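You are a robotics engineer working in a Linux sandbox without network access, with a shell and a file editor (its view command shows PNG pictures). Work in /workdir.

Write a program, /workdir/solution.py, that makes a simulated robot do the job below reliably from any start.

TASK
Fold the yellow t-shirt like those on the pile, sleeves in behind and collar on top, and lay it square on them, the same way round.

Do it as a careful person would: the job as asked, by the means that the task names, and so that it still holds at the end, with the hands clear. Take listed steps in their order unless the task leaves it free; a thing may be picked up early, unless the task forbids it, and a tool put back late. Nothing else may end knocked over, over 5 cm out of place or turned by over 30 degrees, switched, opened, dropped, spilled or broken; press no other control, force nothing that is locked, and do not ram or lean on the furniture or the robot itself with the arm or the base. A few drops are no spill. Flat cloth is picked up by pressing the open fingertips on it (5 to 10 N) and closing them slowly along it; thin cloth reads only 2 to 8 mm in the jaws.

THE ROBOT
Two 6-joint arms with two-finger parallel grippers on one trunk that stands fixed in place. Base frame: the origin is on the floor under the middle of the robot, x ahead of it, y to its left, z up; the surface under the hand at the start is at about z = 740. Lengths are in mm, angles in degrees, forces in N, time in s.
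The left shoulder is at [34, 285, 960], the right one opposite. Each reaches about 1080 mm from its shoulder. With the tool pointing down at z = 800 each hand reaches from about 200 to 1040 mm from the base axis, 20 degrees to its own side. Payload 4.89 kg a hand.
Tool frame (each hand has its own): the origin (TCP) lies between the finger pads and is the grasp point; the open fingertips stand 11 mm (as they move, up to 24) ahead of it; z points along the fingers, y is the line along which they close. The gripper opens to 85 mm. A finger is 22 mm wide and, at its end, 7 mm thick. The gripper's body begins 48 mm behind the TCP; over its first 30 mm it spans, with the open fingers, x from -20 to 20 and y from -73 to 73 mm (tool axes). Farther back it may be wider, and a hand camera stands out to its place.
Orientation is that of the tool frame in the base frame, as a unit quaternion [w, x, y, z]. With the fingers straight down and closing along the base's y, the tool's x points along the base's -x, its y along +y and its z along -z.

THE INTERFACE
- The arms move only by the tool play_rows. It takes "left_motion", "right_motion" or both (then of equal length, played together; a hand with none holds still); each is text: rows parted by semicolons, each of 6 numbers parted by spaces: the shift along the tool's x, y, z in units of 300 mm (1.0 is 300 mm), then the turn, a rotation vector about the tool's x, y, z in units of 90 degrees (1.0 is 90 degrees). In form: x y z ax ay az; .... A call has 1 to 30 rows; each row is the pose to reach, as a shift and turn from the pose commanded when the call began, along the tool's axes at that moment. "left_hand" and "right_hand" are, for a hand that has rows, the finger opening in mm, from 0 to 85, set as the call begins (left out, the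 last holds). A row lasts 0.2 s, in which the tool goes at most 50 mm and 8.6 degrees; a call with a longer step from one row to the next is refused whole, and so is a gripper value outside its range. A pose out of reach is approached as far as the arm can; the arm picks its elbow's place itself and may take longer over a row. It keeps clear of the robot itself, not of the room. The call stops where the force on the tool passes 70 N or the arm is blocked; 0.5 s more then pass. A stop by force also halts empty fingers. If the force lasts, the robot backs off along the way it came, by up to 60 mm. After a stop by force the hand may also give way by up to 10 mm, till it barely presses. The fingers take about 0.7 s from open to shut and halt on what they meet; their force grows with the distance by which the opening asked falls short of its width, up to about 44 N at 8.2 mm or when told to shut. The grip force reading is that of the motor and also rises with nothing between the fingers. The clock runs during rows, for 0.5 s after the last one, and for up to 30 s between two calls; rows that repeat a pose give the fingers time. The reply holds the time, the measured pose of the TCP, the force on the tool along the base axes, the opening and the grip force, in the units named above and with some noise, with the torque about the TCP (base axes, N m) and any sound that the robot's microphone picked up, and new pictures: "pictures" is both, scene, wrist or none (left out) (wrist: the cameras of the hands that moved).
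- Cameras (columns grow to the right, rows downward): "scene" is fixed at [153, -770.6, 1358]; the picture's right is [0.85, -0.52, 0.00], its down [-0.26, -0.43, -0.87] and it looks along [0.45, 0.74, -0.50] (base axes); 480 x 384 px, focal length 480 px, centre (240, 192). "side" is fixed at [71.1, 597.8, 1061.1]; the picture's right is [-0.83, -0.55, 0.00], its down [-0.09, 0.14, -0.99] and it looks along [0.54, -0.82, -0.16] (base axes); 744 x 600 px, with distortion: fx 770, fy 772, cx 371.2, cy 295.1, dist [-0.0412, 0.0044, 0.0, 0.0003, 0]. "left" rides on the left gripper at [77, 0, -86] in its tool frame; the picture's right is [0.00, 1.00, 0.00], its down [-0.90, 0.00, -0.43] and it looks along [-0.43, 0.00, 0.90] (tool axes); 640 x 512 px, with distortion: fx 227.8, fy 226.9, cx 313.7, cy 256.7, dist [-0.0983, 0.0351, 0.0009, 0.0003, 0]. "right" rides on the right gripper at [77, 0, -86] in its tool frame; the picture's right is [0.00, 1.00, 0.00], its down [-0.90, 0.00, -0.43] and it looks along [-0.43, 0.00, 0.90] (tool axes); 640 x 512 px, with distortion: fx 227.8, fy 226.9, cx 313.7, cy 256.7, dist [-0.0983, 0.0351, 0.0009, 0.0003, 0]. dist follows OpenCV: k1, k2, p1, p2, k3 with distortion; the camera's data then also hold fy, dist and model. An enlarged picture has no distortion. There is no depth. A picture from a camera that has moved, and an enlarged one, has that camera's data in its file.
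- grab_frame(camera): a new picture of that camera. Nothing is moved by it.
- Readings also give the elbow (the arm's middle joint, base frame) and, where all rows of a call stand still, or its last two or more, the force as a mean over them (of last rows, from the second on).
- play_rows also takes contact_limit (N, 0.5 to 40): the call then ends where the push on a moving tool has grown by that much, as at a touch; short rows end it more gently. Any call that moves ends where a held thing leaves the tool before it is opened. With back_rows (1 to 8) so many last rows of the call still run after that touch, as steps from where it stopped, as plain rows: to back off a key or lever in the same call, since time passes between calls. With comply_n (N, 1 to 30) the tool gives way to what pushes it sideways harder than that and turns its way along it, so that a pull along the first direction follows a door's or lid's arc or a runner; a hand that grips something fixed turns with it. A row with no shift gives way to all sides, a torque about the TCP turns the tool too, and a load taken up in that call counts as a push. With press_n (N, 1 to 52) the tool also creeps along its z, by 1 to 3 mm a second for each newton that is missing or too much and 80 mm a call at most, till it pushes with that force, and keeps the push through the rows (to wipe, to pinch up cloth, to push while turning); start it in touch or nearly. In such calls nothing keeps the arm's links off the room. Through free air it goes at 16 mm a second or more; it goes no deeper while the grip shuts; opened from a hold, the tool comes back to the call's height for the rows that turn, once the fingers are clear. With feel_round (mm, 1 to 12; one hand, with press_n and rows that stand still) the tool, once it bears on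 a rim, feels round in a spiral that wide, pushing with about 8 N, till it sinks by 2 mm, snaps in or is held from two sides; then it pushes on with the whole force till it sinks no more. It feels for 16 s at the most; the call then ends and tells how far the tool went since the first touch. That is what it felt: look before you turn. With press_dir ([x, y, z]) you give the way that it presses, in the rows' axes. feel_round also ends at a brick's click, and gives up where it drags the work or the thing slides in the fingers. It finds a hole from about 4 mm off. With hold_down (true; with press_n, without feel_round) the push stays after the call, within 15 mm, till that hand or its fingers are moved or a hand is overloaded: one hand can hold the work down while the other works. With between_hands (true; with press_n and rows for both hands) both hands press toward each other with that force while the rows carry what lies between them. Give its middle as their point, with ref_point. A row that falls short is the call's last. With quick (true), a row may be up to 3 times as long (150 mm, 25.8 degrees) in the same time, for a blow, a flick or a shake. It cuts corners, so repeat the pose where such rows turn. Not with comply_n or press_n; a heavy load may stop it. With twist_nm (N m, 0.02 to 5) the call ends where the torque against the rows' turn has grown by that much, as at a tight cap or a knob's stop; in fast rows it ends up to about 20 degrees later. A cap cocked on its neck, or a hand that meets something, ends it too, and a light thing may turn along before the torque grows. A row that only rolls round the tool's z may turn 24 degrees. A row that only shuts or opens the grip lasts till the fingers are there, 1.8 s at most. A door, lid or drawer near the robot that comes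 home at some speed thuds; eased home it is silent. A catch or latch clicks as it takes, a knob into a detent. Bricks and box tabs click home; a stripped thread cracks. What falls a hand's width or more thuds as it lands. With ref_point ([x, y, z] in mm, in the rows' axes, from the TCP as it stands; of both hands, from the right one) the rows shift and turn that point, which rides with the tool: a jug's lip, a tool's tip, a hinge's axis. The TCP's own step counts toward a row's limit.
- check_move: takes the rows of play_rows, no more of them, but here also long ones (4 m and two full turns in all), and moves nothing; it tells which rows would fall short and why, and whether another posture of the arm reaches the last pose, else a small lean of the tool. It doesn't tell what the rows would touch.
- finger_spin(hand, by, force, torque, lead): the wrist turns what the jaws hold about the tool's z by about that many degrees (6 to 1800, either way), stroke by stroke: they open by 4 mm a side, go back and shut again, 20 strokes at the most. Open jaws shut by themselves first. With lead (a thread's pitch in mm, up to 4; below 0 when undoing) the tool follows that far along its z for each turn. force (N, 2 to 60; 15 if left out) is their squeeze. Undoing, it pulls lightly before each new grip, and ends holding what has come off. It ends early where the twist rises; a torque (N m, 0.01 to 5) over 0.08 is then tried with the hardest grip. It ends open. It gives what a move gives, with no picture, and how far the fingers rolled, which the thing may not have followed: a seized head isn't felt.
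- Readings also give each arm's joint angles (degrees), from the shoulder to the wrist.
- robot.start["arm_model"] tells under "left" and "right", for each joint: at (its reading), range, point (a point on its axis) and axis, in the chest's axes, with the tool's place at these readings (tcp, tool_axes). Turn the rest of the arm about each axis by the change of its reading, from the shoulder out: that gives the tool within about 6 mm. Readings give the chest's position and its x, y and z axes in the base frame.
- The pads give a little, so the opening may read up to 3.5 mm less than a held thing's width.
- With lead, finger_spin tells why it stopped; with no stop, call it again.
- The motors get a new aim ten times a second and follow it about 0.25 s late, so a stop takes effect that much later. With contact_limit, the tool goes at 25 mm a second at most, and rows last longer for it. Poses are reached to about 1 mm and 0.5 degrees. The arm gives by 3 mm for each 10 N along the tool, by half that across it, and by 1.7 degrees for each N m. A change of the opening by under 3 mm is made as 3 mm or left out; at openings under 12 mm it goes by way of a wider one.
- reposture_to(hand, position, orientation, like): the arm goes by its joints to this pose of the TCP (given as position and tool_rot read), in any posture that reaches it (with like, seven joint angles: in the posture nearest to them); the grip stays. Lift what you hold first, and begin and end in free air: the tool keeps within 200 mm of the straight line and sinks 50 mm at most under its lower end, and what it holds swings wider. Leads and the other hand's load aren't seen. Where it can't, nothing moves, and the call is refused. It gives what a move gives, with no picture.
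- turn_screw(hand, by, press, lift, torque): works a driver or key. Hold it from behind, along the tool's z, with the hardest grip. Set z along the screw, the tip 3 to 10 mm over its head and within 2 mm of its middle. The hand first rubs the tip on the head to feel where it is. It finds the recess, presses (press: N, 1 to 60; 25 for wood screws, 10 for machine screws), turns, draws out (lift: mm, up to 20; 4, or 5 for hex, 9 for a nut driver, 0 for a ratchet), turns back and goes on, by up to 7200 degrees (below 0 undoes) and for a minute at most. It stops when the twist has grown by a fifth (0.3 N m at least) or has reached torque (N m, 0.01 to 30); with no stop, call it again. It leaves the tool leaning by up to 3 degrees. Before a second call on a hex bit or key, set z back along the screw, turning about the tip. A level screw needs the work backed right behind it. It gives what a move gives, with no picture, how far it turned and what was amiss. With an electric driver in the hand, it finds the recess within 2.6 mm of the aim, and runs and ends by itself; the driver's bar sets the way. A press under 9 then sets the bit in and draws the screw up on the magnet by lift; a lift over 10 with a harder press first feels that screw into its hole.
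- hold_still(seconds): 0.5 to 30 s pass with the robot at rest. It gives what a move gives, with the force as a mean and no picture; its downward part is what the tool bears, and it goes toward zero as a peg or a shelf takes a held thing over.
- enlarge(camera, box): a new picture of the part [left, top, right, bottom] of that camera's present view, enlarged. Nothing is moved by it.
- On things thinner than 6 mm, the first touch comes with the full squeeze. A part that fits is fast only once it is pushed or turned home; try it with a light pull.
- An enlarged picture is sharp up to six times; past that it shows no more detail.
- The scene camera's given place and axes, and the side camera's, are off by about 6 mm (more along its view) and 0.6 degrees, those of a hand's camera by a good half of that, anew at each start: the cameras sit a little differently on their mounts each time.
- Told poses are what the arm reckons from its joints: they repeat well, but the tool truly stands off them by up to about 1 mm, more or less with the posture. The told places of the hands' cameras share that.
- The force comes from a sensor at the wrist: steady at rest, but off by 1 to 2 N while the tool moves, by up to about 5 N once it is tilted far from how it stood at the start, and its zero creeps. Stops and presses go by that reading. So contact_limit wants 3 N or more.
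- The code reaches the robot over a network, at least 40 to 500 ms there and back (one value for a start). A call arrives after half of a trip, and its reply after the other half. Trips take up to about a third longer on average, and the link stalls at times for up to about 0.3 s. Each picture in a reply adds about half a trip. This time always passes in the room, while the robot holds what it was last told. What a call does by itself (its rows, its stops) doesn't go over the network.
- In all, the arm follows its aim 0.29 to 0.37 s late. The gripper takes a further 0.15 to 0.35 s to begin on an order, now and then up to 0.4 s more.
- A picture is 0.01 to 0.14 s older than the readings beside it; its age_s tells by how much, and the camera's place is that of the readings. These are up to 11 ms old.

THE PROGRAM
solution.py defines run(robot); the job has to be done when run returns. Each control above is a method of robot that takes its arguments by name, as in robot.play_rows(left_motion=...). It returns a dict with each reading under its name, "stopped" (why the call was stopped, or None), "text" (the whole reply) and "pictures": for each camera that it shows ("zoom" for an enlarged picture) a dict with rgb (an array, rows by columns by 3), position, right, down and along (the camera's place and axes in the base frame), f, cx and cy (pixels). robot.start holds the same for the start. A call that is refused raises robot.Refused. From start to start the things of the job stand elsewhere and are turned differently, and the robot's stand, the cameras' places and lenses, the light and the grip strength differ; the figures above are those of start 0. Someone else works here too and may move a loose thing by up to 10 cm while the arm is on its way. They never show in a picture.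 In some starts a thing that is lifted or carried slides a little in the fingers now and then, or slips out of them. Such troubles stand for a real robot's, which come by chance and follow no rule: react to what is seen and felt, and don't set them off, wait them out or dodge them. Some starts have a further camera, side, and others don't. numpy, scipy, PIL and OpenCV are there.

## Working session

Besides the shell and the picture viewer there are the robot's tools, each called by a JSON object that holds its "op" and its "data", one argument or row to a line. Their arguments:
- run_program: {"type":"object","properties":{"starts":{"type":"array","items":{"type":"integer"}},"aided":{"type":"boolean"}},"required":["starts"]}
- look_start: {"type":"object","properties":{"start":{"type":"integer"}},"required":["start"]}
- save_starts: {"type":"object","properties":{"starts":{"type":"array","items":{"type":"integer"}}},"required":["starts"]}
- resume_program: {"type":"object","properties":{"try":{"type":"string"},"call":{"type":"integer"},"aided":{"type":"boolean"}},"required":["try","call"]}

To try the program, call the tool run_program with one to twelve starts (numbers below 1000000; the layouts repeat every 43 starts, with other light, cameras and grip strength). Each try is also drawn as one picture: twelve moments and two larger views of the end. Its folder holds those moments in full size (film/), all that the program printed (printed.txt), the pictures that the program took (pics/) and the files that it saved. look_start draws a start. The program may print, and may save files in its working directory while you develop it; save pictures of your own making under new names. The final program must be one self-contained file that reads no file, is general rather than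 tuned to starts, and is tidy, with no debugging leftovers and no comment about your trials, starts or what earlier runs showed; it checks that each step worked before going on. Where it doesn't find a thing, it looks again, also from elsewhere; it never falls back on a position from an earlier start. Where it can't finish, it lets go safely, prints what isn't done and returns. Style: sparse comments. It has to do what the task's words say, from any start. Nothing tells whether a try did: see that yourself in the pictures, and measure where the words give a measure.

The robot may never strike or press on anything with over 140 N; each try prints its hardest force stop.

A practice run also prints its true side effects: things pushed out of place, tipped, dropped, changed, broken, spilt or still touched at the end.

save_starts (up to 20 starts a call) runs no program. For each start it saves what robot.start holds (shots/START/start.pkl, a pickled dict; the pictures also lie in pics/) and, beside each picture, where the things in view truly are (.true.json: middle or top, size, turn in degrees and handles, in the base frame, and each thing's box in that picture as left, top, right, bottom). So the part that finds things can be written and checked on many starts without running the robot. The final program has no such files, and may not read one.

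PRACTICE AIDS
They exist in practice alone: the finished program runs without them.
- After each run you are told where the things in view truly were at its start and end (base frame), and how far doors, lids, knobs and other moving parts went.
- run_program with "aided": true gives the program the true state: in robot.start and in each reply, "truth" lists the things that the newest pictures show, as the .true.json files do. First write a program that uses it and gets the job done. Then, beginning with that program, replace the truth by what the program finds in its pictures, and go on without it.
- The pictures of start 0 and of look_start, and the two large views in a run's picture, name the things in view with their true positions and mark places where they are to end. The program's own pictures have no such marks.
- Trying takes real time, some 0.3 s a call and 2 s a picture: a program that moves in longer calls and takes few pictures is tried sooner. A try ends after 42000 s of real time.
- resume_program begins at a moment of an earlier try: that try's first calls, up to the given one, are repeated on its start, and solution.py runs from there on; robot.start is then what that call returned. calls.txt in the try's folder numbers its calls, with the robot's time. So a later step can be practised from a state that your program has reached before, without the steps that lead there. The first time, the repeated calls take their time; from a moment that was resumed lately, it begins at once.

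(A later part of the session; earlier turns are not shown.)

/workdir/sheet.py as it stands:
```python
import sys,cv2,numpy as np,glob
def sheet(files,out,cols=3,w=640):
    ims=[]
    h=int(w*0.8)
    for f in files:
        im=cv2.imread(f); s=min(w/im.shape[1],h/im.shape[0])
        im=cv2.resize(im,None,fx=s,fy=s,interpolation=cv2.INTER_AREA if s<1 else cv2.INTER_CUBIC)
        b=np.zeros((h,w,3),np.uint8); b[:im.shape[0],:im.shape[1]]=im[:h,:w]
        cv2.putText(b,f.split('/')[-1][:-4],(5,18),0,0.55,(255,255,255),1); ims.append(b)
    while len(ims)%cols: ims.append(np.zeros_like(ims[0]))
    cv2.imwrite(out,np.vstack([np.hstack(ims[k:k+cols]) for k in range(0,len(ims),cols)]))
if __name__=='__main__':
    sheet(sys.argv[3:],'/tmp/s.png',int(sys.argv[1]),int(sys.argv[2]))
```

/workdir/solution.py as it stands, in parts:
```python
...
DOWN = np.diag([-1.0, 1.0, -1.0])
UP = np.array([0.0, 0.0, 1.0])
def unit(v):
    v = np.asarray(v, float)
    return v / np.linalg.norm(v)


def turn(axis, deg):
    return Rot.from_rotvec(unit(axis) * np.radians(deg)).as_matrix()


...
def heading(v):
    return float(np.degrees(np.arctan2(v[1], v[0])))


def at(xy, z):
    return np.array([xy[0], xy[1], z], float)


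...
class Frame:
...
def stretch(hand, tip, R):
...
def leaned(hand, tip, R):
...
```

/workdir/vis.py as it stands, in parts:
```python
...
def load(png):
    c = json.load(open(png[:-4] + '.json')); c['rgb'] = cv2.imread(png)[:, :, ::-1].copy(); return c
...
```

```bash
cd /workdir && for s in 1 3 14 18 8 9 11 16 12 13 2 19; do echo "== $s"; grep -E "^(variant|PACK |SPUN|END|real)" runs/008_start$s/printed.txt | cut -c1-260; done; ls runs/008_start12; python3 sheet.py 4 450 $(for s in 1 3 14 18 8 9 11 16 12 13 2 19; do ls runs/008_start$s/d*_end.jpg; done)
```

```text
== 1
variant 1 ('one', 0, {})
real 338.6472625732422
real 559.7921421527863
PACK corners [[208.0, 91.0], [214.0, -97.0], [409.0, -100.0], [413.0, 90.0]] own [[415.0, -56.0], [419.0, 48.0], [330.0, -40.0], [330.0, 35.0]] [746.0, 746.0, 756.0, 751.0] neck [419.  -3.] 742.0 top 778.0 0.29
END corners [[-104.0, -94.0], [83.0, -84.0], [94.0, 66.0], [-101.0, 88.0]] own [[77.0, 49.0], [77.0, -55.0], [4.0, 28.0], [6.0, -40.0]] [783.0, 796.0, 788.0, 795.0] neck [ 85. -20.] 791.0 top 834.0 0.26
real 1315.292328119278
== 3
variant 3 ('one', 1, {})
real 801.4702920913696
real 1134.4975893497467
PACK corners [[208.0, 90.0], [209.0, -95.0], [410.0, -92.0], [399.0, 100.0]] own [[410.0, -49.0], [412.0, 49.0], [327.0, -30.0], [327.0, 38.0]] [746.0, 747.0, 758.0, 753.0] neck [417.  -1.] 742.0 top 772.0 0.29
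END corners [[-107.0, -98.0], [102.0, -72.0], [98.0, 48.0], [-96.0, 88.0]] own [[64.0, 23.0], [78.0, -26.0], [13.0, 12.0], [14.0, -46.0]] [796.0, 794.0, 803.0, 803.0] neck [ 98. -26.] 814.0 top 836.0 0.25
real 1708.5502154827118
== 14
variant 14 ('one', 1, {'depth': 60})
real 726.9717628955841
real 1064.0030267238617
PACK corners [[215.0, 88.0], [216.0, -96.0], [411.0, -99.0], [406.0, 95.0]] own [[420.0, -52.0], [417.0, 55.0], [331.0, -42.0], [330.0, 38.0]] [751.0, 746.0, 756.0, 751.0] neck [418.  -5.] 742.0 top 774.0 0.29
END corners [[-117.0, 92.0], [-118.0, -96.0], [89.0, -75.0], [81.0, 89.0]] own [[78.0, 44.0], [78.0, -48.0], [-3.0, 41.0], [2.0, -40.0]] [790.0, 796.0, 790.0, 794.0] neck [89.  2.] 784.0 top 816.0 0.28
real 1664.273684978485
== 18
variant 18 ('one', 0, {'depth': 60})
real 390.6805057525635
real 649.4320209026337
PACK corners [[205.0, 84.0], [221.0, -104.0], [420.0, -99.0], [407.0, 97.0]] own [[424.0, -54.0], [416.0, 44.0], [329.0, -35.0], [332.0, 27.0]] [747.0, 746.0, 751.0, 751.0] neck [416.  -3.] 742.0 top 774.0 0.28
END corners [[-97.0, 91.0], [-109.0, -91.0], [92.0, -77.0], [96.0, 71.0]] own [[97.0, 45.0], [85.0, -34.0], [11.0, 29.0], [8.0, -40.0]] [800.0, 790.0, 795.0, 795.0] neck [97. -9.] 796.0 top 823.0 0.26
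real 1431.240704536438
== 8
variant 8 ('open', 0, {})
real 432.86306977272034
real 717.5125484466553
PACK corners [[204.0, 88.0], [216.0, -102.0], [415.0, -93.0], [413.0, 98.0]] own [[419.0, -53.0], [415.0, 61.0], [337.0, -34.0], [327.0, 36.0]] [745.0, 746.0, 756.0, 751.0] neck [417.   5.] 742.0 top 774.0 0.29
SPUN corners [[204.0, 82.0], [221.0, -110.0], [429.0, -83.0], [402.0, 104.0]] own [[201.0, 40.0], [216.0, -73.0], [287.0, 28.0], [301.0, -41.0]] [745.0, 746.0, 755.0, 751.0] neck [209. -18.] 742.0 top 772.0 0.29
END corners [[-127.0, 167.0], [-58.0, -56.0], [107.0, -93.0], [58.0, 179.0]] own [[94.0, 59.0], [92.0, -54.0], [6.0, 115.0], [-69.0, 107.0]] [801.0, 799.0, 769.0, 767.0] neck [-36. 186.] 742.0 top 838.0 0.37
real 1426.0381665229797
== 9
variant 9 ('open', 1, {})
real 628.4335699081421
real 927.9156968593597
PACK corners [[217.0, -93.0], [427.0, -89.0], [406.0, 99.0], [215.0, 90.0]] own [[428.0, -44.0], [421.0, 49.0], [334.0, -28.0], [337.0, 38.0]] [744.0, 747.0, 759.0, 750.0] neck [420.  -3.] 742.0 top 771.0 0.28
SPUN corners [[233.0, -100.0], [426.0, -80.0], [410.0, 103.0], [201.0, 86.0]] own [[203.0, 41.0], [217.0, -50.0], [300.0, 32.0], [299.0, -35.0]] [745.0, 746.0, 760.0, 750.0] neck [214.   1.] 742.0 top 771.0 0.28
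END corners [[-89.0, -98.0], [112.0, -88.0], [116.0, 97.0], [-94.0, 62.0]] own [[117.0, 56.0], [107.0, -40.0], [-18.0, 29.0], [2.0, -45.0]] [795.0, 797.0, 797.0, 803.0] neck [  -3. -102.] 809.0 top 839.0 0.3
real 1507.7148513793945
== 11
variant 11 ('open', 0, {})
real 392.96160674095154
real 636.2304465770721
PACK corners [[213.0, -96.0], [406.0, -105.0], [416.0, 82.0], [211.0, 93.0]] own [[413.0, -54.0], [409.0, 42.0], [330.0, -36.0], [329.0, 38.0]] [748.0, 747.0, 757.0, 752.0] neck [420.   1.] 742.0 top 775.0 0.28
SPUN corners [[223.0, -107.0], [427.0, -100.0], [410.0, 89.0], [216.0, 82.0]] own [[212.0, 31.0], [225.0, -66.0], [298.0, 22.0], [304.0, -55.0]] [747.0, 746.0, 759.0, 752.0] neck [210. -26.] 742.0 top 772.0 0.28
END corners [[-136.0, -39.0], [96.0, -104.0], [105.0, 94.0], [-93.0, 119.0]] own [[102.0, 45.0], [88.0, -57.0], [-1.0, 16.0], [-78.0, 37.0]] [800.0, 796.0, 804.0, 822.0] neck [-14. 108.] 812.0 top 833.0 0.32
real 1284.0510737895966
== 16
variant 16 ('open', 1, {})
real 632.2491710186005
real 956.3228657245636
PACK corners [[212.0, 91.0], [213.0, -92.0], [407.0, -101.0], [401.0, 97.0]] own [[417.0, -55.0], [413.0, 43.0], [326.0, -48.0], [337.0, 29.0]] [746.0, 747.0, 756.0, 751.0] neck [422.  -5.] 742.0 top 775.0 0.28
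SPUN corners [[216.0, 88.0], [233.0, -101.0], [425.0, -88.0], [413.0, 96.0]] own [[211.0, 45.0], [222.0, -51.0], [302.0, 45.0], [297.0, -34.0]] [747.0, 747.0, 756.0, 751.0] neck [210.  -3.] 742.0 top 771.0 0.29
END corners [[-145.0, 30.0], [-188.0, -181.0], [-22.0, -129.0], [-78.0, 66.0]] own [[-72.0, 56.0], [-155.0, -63.0], [-165.0, -38.0], [-131.0, -97.0]] [784.0, 814.0, 767.0, 791.0] neck [-166. -165.] 753.0 top 838.0 0.2
real 1496.3090076446533
== 12
variant 12 ('fold', 0, {})
real 417.2599699497223
real 652.769326210022
PACK corners [[207.0, 89.0], [217.0, -101.0], [412.0, -101.0], [409.0, 92.0]] own [[416.0, -57.0], [416.0, 40.0], [335.0, -33.0], [330.0, 36.0]] [747.0, 745.0, 757.0, 751.0] neck [419.   2.] 742.0 top 774.0 0.29
SPUN corners [[210.0, 81.0], [233.0, -113.0], [433.0, -92.0], [405.0, 96.0]] own [[211.0, 36.0], [219.0, -61.0], [294.0, 20.0], [305.0, -49.0]] [746.0, 745.0, 756.0, 751.0] neck [213. -24.] 742.0 top 774.0 0.29
END corners [[-112.0, -90.0], [90.0, -99.0], [95.0, 93.0], [-113.0, 96.0]] own [[82.0, 94.0], [78.0, -70.0], [21.0, 29.0], [36.0, -25.0]] [787.0, 791.0, 787.0, 797.0] neck [99. -8.] 783.0 top 811.0 0.31
real 1318.9466588497162
== 13
variant 13 ('fold', 1, {})
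real 582.1139764785767
real 861.44446849823
PACK corners [[211.0, -99.0], [407.0, -102.0], [403.0, 97.0], [209.0, 89.0]] own [[411.0, -54.0], [413.0, 52.0], [328.0, -40.0], [336.0, 30.0]] [746.0, 747.0, 759.0, 751.0] neck [421.  -4.] 742.0 top 772.0 0.29
SPUN corners [[212.0, 84.0], [234.0, -114.0], [429.0, -87.0], [408.0, 99.0]] own [[215.0, 36.0], [221.0, -68.0], [299.0, 31.0], [296.0, -40.0]] [746.0, 746.0, 759.0, 751.0] neck [208. -14.] 742.0 top 772.0 0.29
END corners [[-113.0, 97.0], [-111.0, -90.0], [101.0, -90.0], [100.0, 102.0]] own [[73.0, 82.0], [76.0, -60.0], [23.0, 33.0], [39.0, -23.0]] [786.0, 786.0, 792.0, 795.0] neck [108.   1.] 783.0 top 812.0 0.31
real 1399.570651292801
== 2
variant 2 ('fold', 0, {})
real 387.5626075267792
real 612.0952854156494
PACK corners [[215.0, -102.0], [410.0, -106.0], [413.0, 80.0], [216.0, 82.0]] own [[419.0, -57.0], [414.0, 42.0], [332.0, -45.0], [334.0, 28.0]] [747.0, 747.0, 757.0, 752.0] neck [418.  -2.] 742.0 top 777.0 0.28
SPUN corners [[229.0, -114.0], [426.0, -98.0], [409.0, 86.0], [212.0, 71.0]] own [[209.0, 22.0], [224.0, -75.0], [298.0, 20.0], [302.0, -53.0]] [748.0, 747.0, 757.0, 752.0] neck [215. -32.] 742.0 top 774.0 0.27
END corners [[-115.0, 89.0], [-126.0, -95.0], [88.0, -97.0], [67.0, 108.0]] own [[73.0, 76.0], [69.0, -56.0], [8.0, 32.0], [24.0, -38.0]] [785.0, 788.0, 786.0, 793.0] neck [ 94. -16.] 783.0 top 812.0 0.3
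real 1239.4718935489655
== 19
variant 19 ('fold', 1, {})
real 608.2988307476044
real 916.1181876659393
PACK corners [[213.0, -97.0], [418.0, -99.0], [407.0, 96.0], [218.0, 89.0]] own [[419.0, -51.0], [416.0, 50.0], [336.0, -35.0], [330.0, 30.0]] [746.0, 746.0, 757.0, 752.0] neck [419.  -4.] 742.0 top 771.0 0.28
SPUN corners [[234.0, -109.0], [423.0, -88.0], [412.0, 97.0], [207.0, 85.0]] own [[209.0, 36.0], [222.0, -63.0], [295.0, 28.0], [306.0, -37.0]] [746.0, 746.0, 759.0, 752.0] neck [214. -10.] 742.0 top 770.0 0.28
END corners [[-117.0, -88.0], [92.0, -91.0], [91.0, 98.0], [-110.0, 95.0]] own [[82.0, 69.0], [71.0, -58.0], [26.0, 34.0], [22.0, -33.0]] [787.0, 788.0, 787.0, 792.0] neck [100.  -0.] 783.0 top 810.0 0.3
real 1519.2469990253448
calls.txt
d01_two.jpg
d02_two_obl.jpg
d03_hemshut.jpg
d04_half.jpg
d05_three.jpg
d06_three_obl.jpg
d07_spun.jpg
d08_spun_obl.jpg
d09_shut.jpg
d10_hang.jpg
d11_laid.jpg
d12_end.jpg
d13_end_obl.jpg
film
film.png
pics
printed.txt
solution.py
```

View /tmp/s.png

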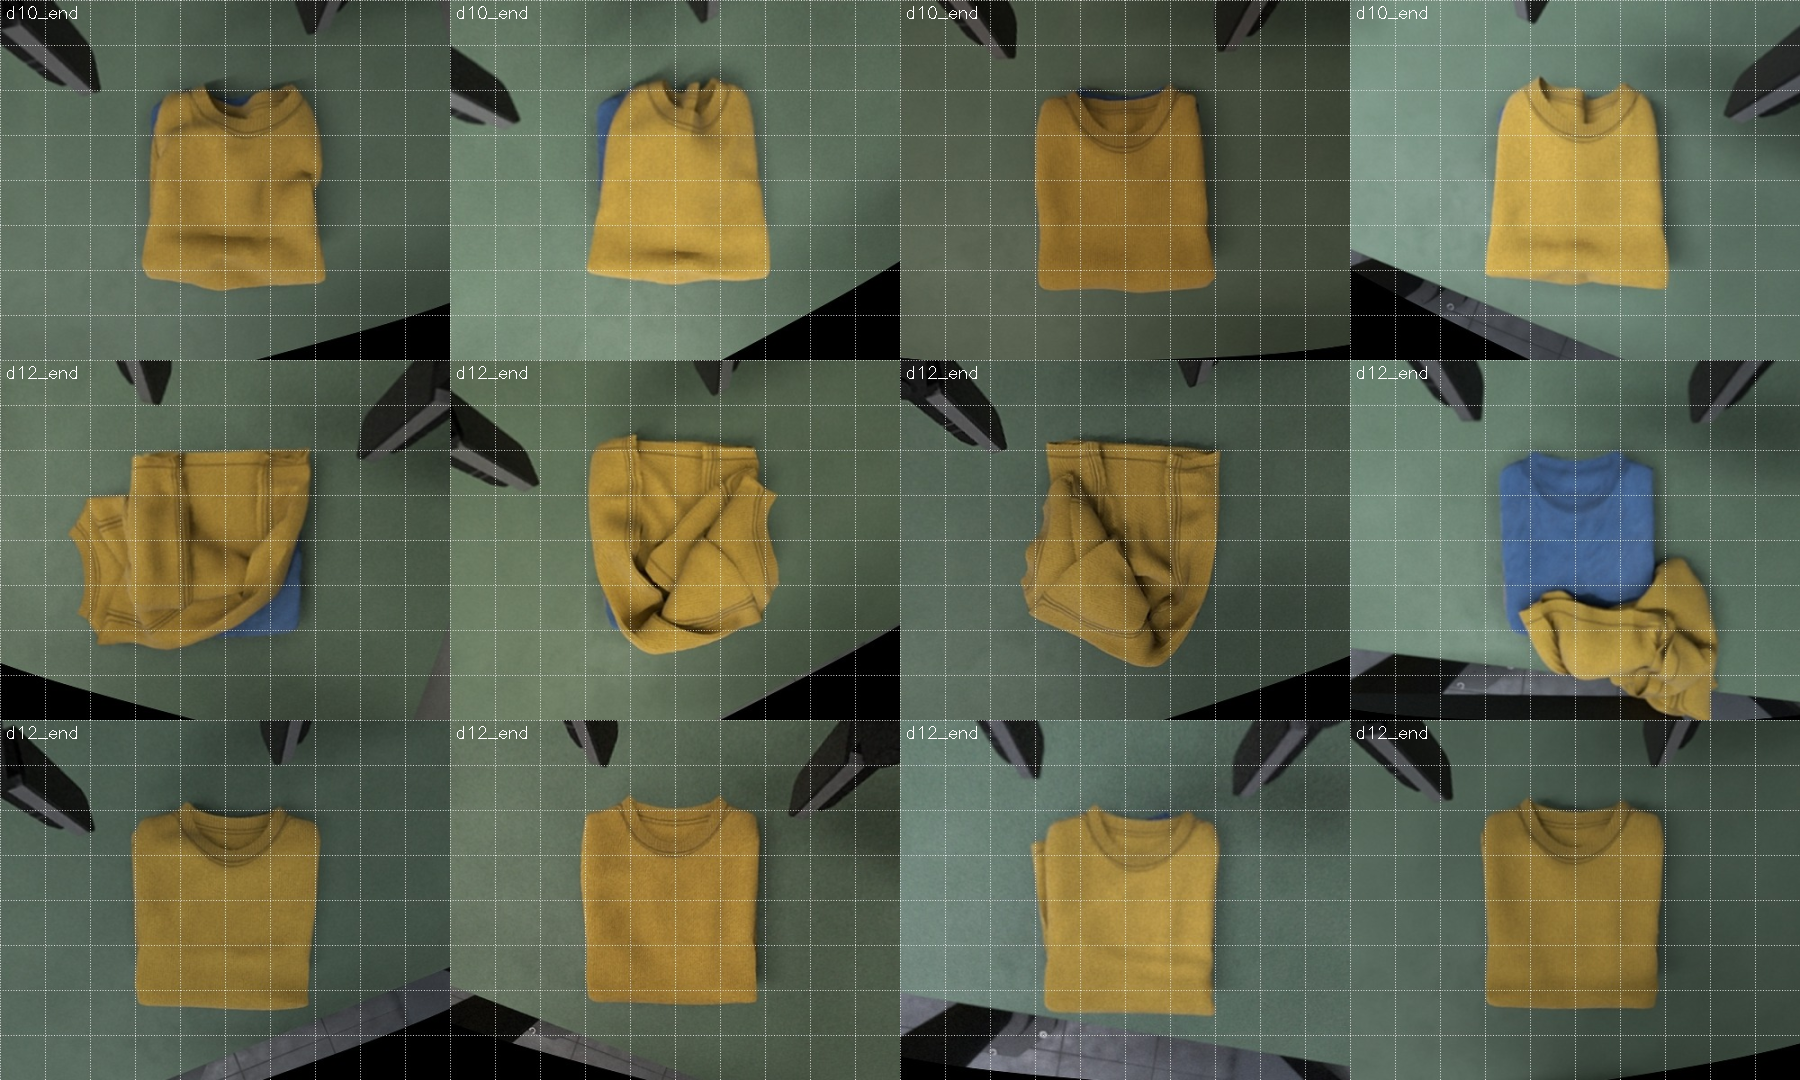

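```bash
cd /workdir && cat runs/008_start12/printed.txt | cut -c1-230; python3 sheet.py 4 450 runs/008_start12/d*.jpg
```

```text
variant 12 ('fold', 0, {})
frame [318.   8.] 4.0 own [[-1.0, -167.0], [-0.0, 166.0], [347.0, 252.0], [346.0, -252.0]] [742.0, 742.0, 743.0, 743.0] corners [[-0.0, 166.0], [-1.0, -167.0], [346.0, -252.0], [347.0, 252.0]] top 749.0
above t=3.1 None | l p=[356.9, -150.1, 768.5] F=[0.0, -0.1, 0.1] open=34.0 g=0.1 | r p=[672.4, -213.3, 768.8] F=[0.0, 0.2, 0.0] open=34.0 g=0.1
shut t=6.7 None | l p=[357.4, -150.7, 767.1] F=[-0.2, 1.2, 7.7] open=4.1 g=23.8 | r p=[672.3, -212.7, 766.0] F=[-0.8, 1.3, 7.7] open=2.4 g=23.7
laid t=10.7 None | l p=[351.1, -62.3, 774.4] F=[-0.5, 0.2, 1.5] open=3.6 g=24.1 | r p=[656.3, 43.6, 772.4] F=[-0.4, 0.4, 0.8] open=2.4 g=23.9
frame [316. -12.] 4.5 own [[7.0, -36.0], [1.0, 166.0], [346.0, 253.0], [346.0, 36.0]] [758.0, 742.0, 742.0, 755.0] corners [[1.0, 166.0], [2.0, -95.0], [426.0, -92.0], [346.0, 253.0]] top 760.0
above t=20.2 None | l p=[633.4, 259.6, 769.4] F=[0.3, -0.1, 0.0] open=33.7 g=0.1 | r p=[331.6, 150.6, 767.8] F=[0.1, 0.1, 0.1] open=34.3 g=0.0
shut t=23.8 None | l p=[633.5, 258.7, 766.5] F=[-0.3, -1.3, 7.3] open=2.4 g=23.4 | r p=[332.3, 150.5, 766.2] F=[0.7, -0.1, 6.8] open=2.4 g=23.9
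laid t=27.7 None | l p=[657.7, 2.8, 777.1] F=[-0.4, -0.2, 1.0] open=2.0 g=23.9 | r p=[337.3, 62.4, 773.5] F=[0.0, 0.2, 1.7] open=2.4 g=23.7
real 417.2599699497223
frame [314.  13.] 3.2 own [[7.0, -46.0], [5.0, 46.0], [347.0, -30.0], [342.0, 36.0]] [758.0, 758.0, 758.0, 753.0] corners [[-1.0, 87.0], [3.0, -104.0], [426.0, -92.0], [423.0, 90.0]] top 765.0
above t=39.4 None | l p=[312.3, 93.8, 773.0] F=[-0.3, -0.2, 0.2] open=32.0 g=0.0 | r p=[322.3, -63.6, 773.0] F=[0.3, 0.2, 0.1] open=31.6 g=0.0
press t=41.2 None | l p=[313.3, 93.0, 766.6] F=[-1.4, 1.0, 9.7] open=32.5 g=1.0 | r p=[323.1, -62.6, 766.4] F=[-0.9, -1.3, 10.3] open=32.0 g=1.3
shut t=43.3 None | l p=[313.9, 92.6, 767.0] F=[-0.6, 0.2, 7.9] open=3.2 g=24.0 | r p=[324.0, -62.4, 767.9] F=[0.3, 0.3, 8.3] open=3.6 g=23.7
half t=46.9 None | l p=[575.5, 111.0, 933.7] F=[-0.8, -0.1, -0.1] open=3.2 g=23.6 | r p=[583.3, -56.8, 934.4] F=[-0.8, 1.1, 0.5] open=3.6 g=23.4
laid t=49.6 None | l p=[700.1, 118.7, 781.6] F=[0.1, 1.0, 0.1] open=3.2 g=22.7 | r p=[710.6, -48.6, 781.5] F=[-1.5, 0.6, 1.7] open=3.6 g=23.8
real 652.769326210022
PACK corners [[207.0, 89.0], [217.0, -101.0], [412.0, -101.0], [409.0, 92.0]] own [[416.0, -57.0], [416.0, 40.0], [335.0, -33.0], [330.0, 36.0]] [747.0, 745.0, 757.0, 751.0] neck [419.   2.] 742.0 top 774.0 0.29
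down t=65.2 None | l p=[605.6, 354.0, 899.7] F=[-0.2, 0.1, 0.2] open=84.8 g=0.1 | r p=[628.4, 24.5, 765.1] F=[-0.1, 0.0, 0.7] open=84.8 g=0.3
press t=66.8 None | l p=[605.6, 354.0, 899.7] F=[-0.2, -0.2, 0.3] open=84.8 g=0.2 | r p=[628.3, 24.7, 759.8] F=[-0.2, 0.2, 2.2] open=85.2 g=0.9
spun t=69.9 None | l p=[605.6, 354.0, 899.7] F=[-0.2, -0.4, 0.1] open=84.8 g=0.1 | r p=[628.4, 25.2, 757.9] F=[-0.8, -0.2, 4.9] open=85.7 g=1.1
spun t=72.9 None | l p=[605.5, 354.0, 899.8] F=[0.2, -0.3, 0.3] open=84.8 g=0.1 | r p=[628.8, 24.6, 758.1] F=[0.3, 0.6, 4.6] open=85.7 g=0.8
SPUN corners [[210.0, 81.0], [233.0, -113.0], [433.0, -92.0], [405.0, 96.0]] own [[211.0, 36.0], [219.0, -61.0], [294.0, 20.0], [305.0, -49.0]] [746.0, 745.0, 756.0, 751.0] neck [213. -24.] 742.0 top 774.0 0.29
yaw -174.81951812072552 209.2185634817265
above t=81.9 None | l p=[722.4, 111.2, 781.0] F=[0.2, 1.4, 0.2] open=47.9 g=0.1 | r p=[744.0, -31.5, 780.5] F=[-0.6, 0.2, 0.1] open=47.9 g=0.0
press t=83.7 None | l p=[721.5, 108.3, 769.8] F=[2.7, 5.3, 7.3] open=49.1 g=2.1 | r p=[740.8, -31.1, 768.1] F=[1.4, -0.5, 7.3] open=48.5 g=1.3
shut t=86.5 None | l p=[720.2, 107.2, 769.7] F=[-0.2, 1.6, 8.1] open=7.7 g=21.8 | r p=[739.7, -30.5, 769.8] F=[-1.9, 1.1, 9.2] open=6.8 g=23.5
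hang t=90.5 None | l p=[566.9, 90.2, 1024.5] F=[0.7, 0.0, -0.8] open=6.8 g=20.6 | r p=[589.9, -55.8, 1025.9] F=[-0.2, 1.6, -0.7] open=6.5 g=24.1
over t=95.3 None | l p=[577.1, -416.2, 1026.6] F=[1.0, -0.2, -0.5] open=6.8 g=20.5 | r p=[529.5, -564.6, 1028.4] F=[0.7, 2.5, -0.1] open=6.5 g=23.9
want {'left': array([ 576., -416., 1026.]), 'right': array([ 529., -564., 1030.])} tilt 32.44771156485835
laid t=99.1 None | l p=[377.0, -349.5, 820.0] F=[0.4, -1.1, 2.5] open=6.5 g=20.5 | r p=[324.9, -488.8, 823.3] F=[1.7, 1.5, 0.5] open=6.5 g=23.0
want {'left': array([ 376., -349.,  821.]), 'right': array([ 325., -490.,  822.])} tilt 15.000000000000018
END corners [[-112.0, -90.0], [90.0, -99.0], [95.0, 93.0], [-113.0, 96.0]] own [[82.0, 94.0], [78.0, -70.0], [21.0, 29.0], [36.0, -25.0]] [787.0, 791.0, 787.0, 797.0] neck [99. -8.] 783.0 top 811.0 0.31
real 1318.9466588497162
                                                                                                                                                                                                                                      
```

View /tmp/s.png

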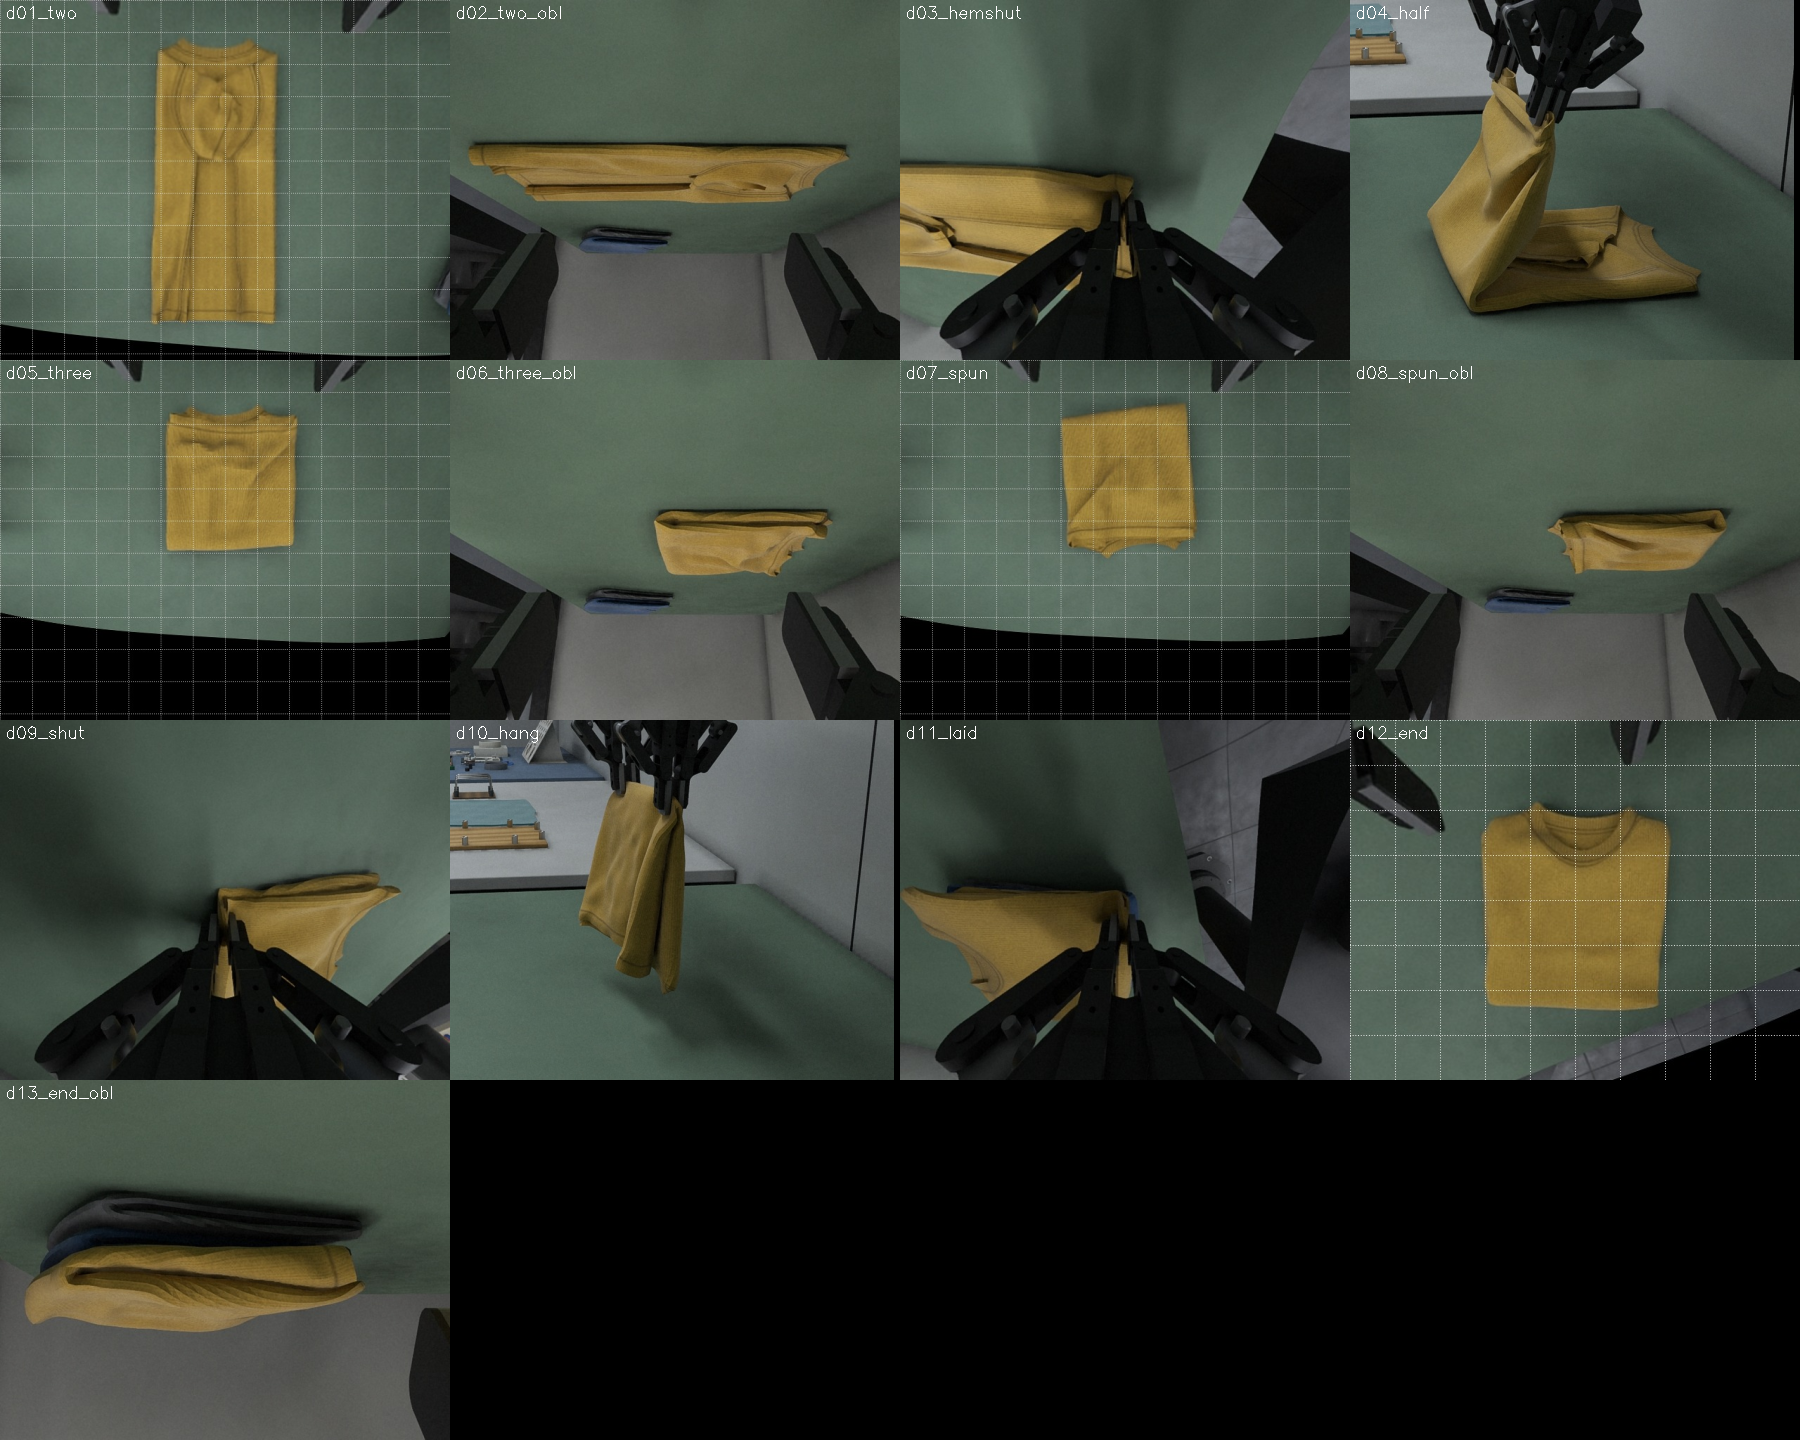

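```bash
cd /workdir && python3 - <<'E'
import cv2
for s in (12,13,2,19):
    im=cv2.imread(f'runs/008_start{s}/d13_end_obl.jpg'); cv2.imwrite(f'/tmp/eo{s}.jpg', im[::-1,::-1])
E
python3 sheet.py 4 480 $(for s in 12 13 2 19; do ls runs/008_start$s/d*_hang.jpg; done) /tmp/eo12.jpg /tmp/eo13.jpg /tmp/eo2.jpg /tmp/eo19.jpg $(for s in 12 13 2 19; do ls runs/008_start$s/d*_three.jpg; done) $(for s in 12 13 2 19; do ls runs/008_start$s/d*_two.jpg; done)
```

```text
(no output)
```

View /tmp/s.png

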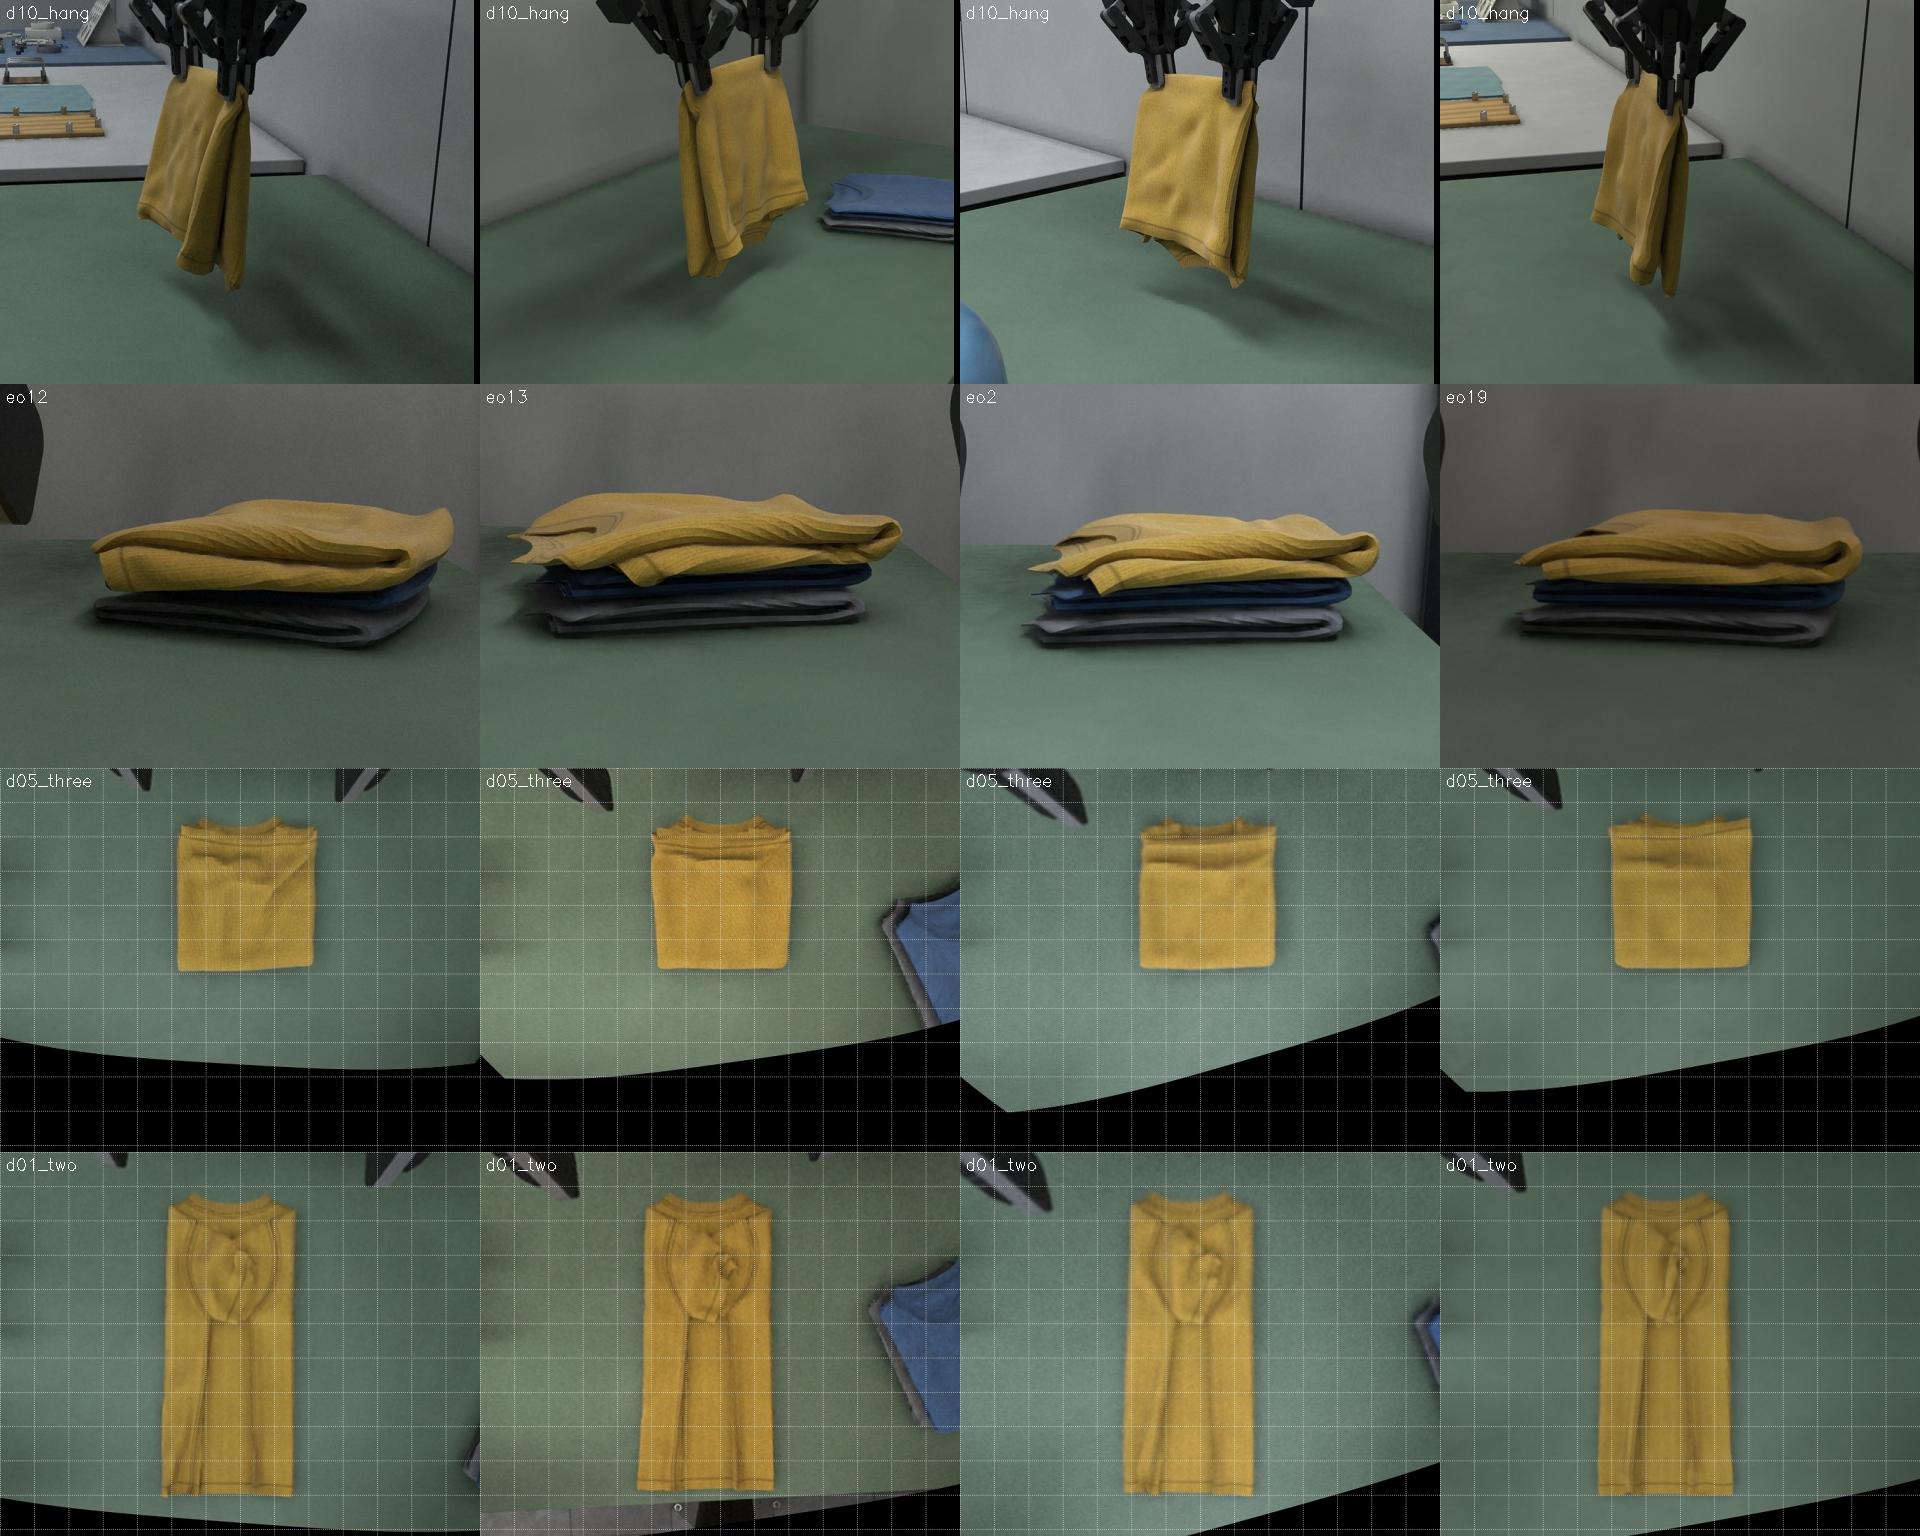

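View /workdir/runs/008_start2/film.png

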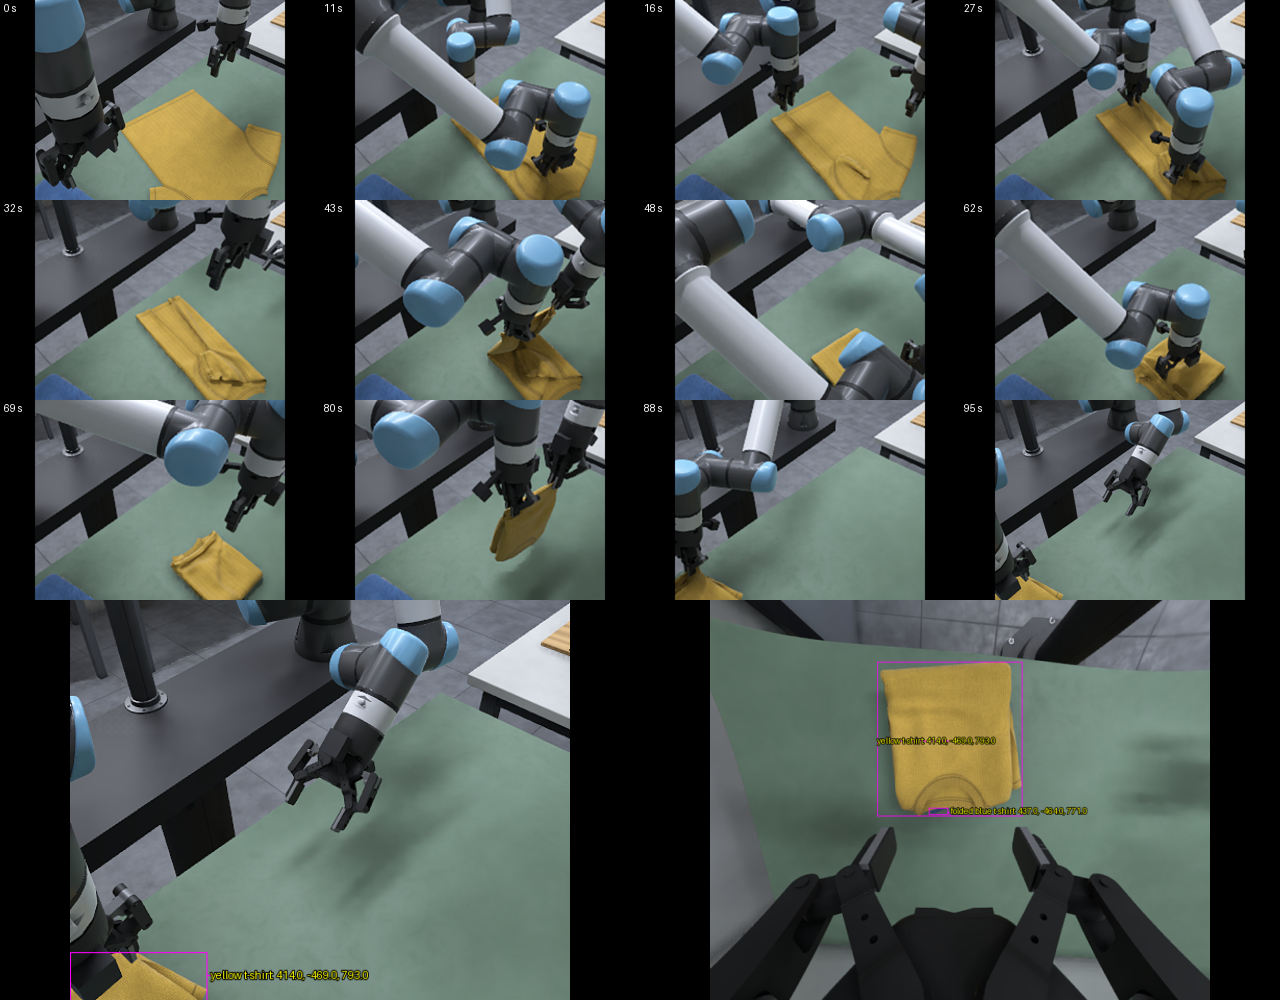

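```bash
cd /workdir && cat > /tmp/reach.py <<'E'
import sys, json, glob, pickle
sys.path.insert(0,'/workdir')
from solution import *
for k in range(30):
    T={}
    for f in glob.glob(f'shots/{k}/pics/*.true.json')+glob.glob(f'shots/{k}/*.true.json'):
        d=json.load(open(f))
        for t in (d if isinstance(d,list) else d.get('things',[])): T[t['name']]=t
    pl=T['folded blue t-shirt']; P=Frame(pl['centre'][:2],pl['yaw']+90)
    sh=T['yellow t-shirt']
    res=[]
    for lim in (30,45,60,75):
        best=-999
        for u in np.arange(-130,260,5.):
            tip=at(P(u,72),782+215)
            out=at(unit(tip[:2]-[60,420]),0); ax=np.cross(out,UP)
            if min(stretch('left',tip,turn(ax,t)@DOWN) for t in np.arange(0,lim+1,5.))<808: best=u
        res.append(int(best))
    tip=at(P(-92,72),798); R=leaned('left',tip,DOWN)
    print(k,np.round(P.o),round(P.yaw),'max u',res,'end lean',round(np.degrees(np.arccos(-R[2,2]))),'bearing',round(heading(P(100,72)-[60,420])-P.yaw), 'neck',sh['neck'][:2])
E
python3 /tmp/reach.py; python3 -c "
import pickle;d=pickle.load(open('shots/26/start.pkl','rb'));import pprint;pprint.pprint(d['arm_model']['left'],width=160,compact=True);print(d.keys()); print(d['chest position'] if 'chest position' in d else '')"
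```

```text
0 [ 363. -546.] -32 max u [50, 115, 155, 160] end lean 1 bearing -34 neck [698.0, -141.0]
1 [ 548. -412.] -15 max u [115, 185, 225, 230] end lean 0 bearing -38 neck [762.0, 88.0]
2 [ 437. -464.] 5 max u [255, 255, 255, 255] end lean 0 bearing -65 neck [790.0, -93.0]
3 [ 597. -353.] -28 max u [105, 160, 195, 205] end lean 0 bearing -21 neck [751.0, 64.0]
4 [ 404. -566.] -7 max u [55, 155, 210, 220] end lean 10 bearing -57 neck [747.0, -18.0]
5 [ 559. -441.] 17 max u [230, 255, 255, 255] end lean 3 bearing -70 neck [865.0, 150.0]
6 [ 557. -422.] -17 max u [95, 160, 200, 210] end lean 0 bearing -36 neck [875.0, 71.0]
7 [ 680. -445.] 23 max u [50, 205, 255, 255] end lean 17 bearing -71 neck [871.0, -50.0]
8 [ 493. -484.] 15 max u [240, 255, 255, 255] end lean 5 bearing -73 neck [778.0, 71.0]
9 [ 473. -469.] -27 max u [80, 145, 185, 190] end lean 0 bearing -31 neck [739.0, -98.0]
10 [ 516. -609.] 19 max u [-999, 70, 215, 240] end lean 36 bearing -79 neck [734.0, -205.0]
11 [ 524. -505.] -18 max u [30, 100, 140, 150] end lean 5 bearing -39 neck [720.0, -90.0]
12 [ 436. -453.] -20 max u [140, 210, 250, 255] end lean 0 bearing -39 neck [751.0, 39.0]
13 [ 455. -407.] 15 max u [255, 255, 255, 255] end lean 0 bearing -72 neck [724.0, -83.0]
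14 [ 604. -394.] -2 max u [130, 205, 250, 255] end lean 0 bearing -47 neck [799.0, 17.0]
15 [ 541. -356.] -13 max u [180, 245, 255, 255] end lean 0 bearing -38 neck [900.0, 94.0]
16 [ 365. -429.] 1 max u [255, 255, 255, 255] end lean 0 bearing -63 neck [768.0, -82.0]
17 [ 435. -502.] -23 max u [80, 150, 185, 195] end lean 0 bearing -38 neck [704.0, 53.0]
18 [ 568. -432.] 26 max u [255, 255, 255, 255] end lean 5 bearing -79 neck [819.0, 86.0]
19 [ 462. -532.] -9 max u [60, 145, 195, 205] end lean 7 bearing -51 neck [736.0, -53.0]
20 [ 509. -400.] 1 max u [230, 255, 255, 255] end lean 0 bearing -55 neck [793.0, 32.0]
21 [ 402. -502.] -11 max u [140, 220, 255, 255] end lean 0 bearing -51 neck [797.0, -58.0]
22 [ 616. -327.] -3 max u [180, 250, 255, 255] end lean 0 bearing -43 neck [813.0, 291.0]
23 [ 456. -339.] 23 max u [255, 255, 255, 255] end lean 0 bearing -78 neck [754.0, 72.0]
24 [ 579. -401.] -1 max u [150, 225, 255, 255] end lean 0 bearing -49 neck [860.0, 183.0]
25 [ 584. -426.] -9 max u [90, 165, 205, 215] end lean 0 bearing -42 neck [776.0, 96.0]
26 [ 648. -449.] -26 max u [-10, 50, 85, 95] end lean 8 bearing -24 neck [790.0, -22.0]
27 [ 622. -362.] 14 max u [225, 255, 255, 255] end lean 0 bearing -61 neck [819.0, -17.0]
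28 [ 411. -460.] -1 max u [245, 255, 255, 255] end lean 0 bearing -60 neck [820.0, 54.0]
29 [ 565. -503.] 29 max u [240, 255, 255, 255] end lean 19 bearing -85 neck [792.0, 25.0]
{'at': [2.6, 19.66, 0.0, 82.55, 102.16, 90.0, 2.58],
 'axis': [[0.0, 0.0, -1.0], [0.0453, 0.999, 0.0], [0.0, 0.0, 0.0], [0.0453, 0.999, 0.0], [-0.0453, -0.999, 0.0], [0.999, -0.0453, -0.0009],
          [0.0009, -0.0001, 1.0]],
 'point': [[60.0, 420.0, 0.0], [53.8, 282.1, 0.0], [53.8, 282.1, 0.0], [202.5, 406.5, 400.2], [585.3, 389.2, 317.3], [579.5, 262.3, 317.3],
           [679.3, 257.8, 217.2]],
 'range': [[-170.0, 170.0], [-95.0, 112.0], [0.0, 0.0], [2.0, 164.0], [-66.0, 273.0], [-170.0, 170.0], [-175.0, 175.0]],
 'slides': [False, False, False, False, False, False, False],
 'tcp': [679.2, 257.8, 75.2],
 'tool_axes': [[-1.0, 0.0003, 0.0009], [0.0003, 1.0, 0.0001], [-0.0009, 0.0001, -1.0]]}
dict_keys(['stopped', 'text', 'clock', 'left_position', 'left_tool_rot', 'left_contact_force', 'left_wrist_torque', 'left_opening', 'left_grasp_force', 'left_joint angles', 'left_elbow', 'right_position', 'right_tool_rot', 'right_contact_force', 'right_wrist_torque', 'right_opening', 'right_grasp_force', 'right_joint angles', 'right_elbow', 'chest position', 'chest axes', 'pictures', 'arm_model'])
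[0.0, 0.1, 960.0]
```

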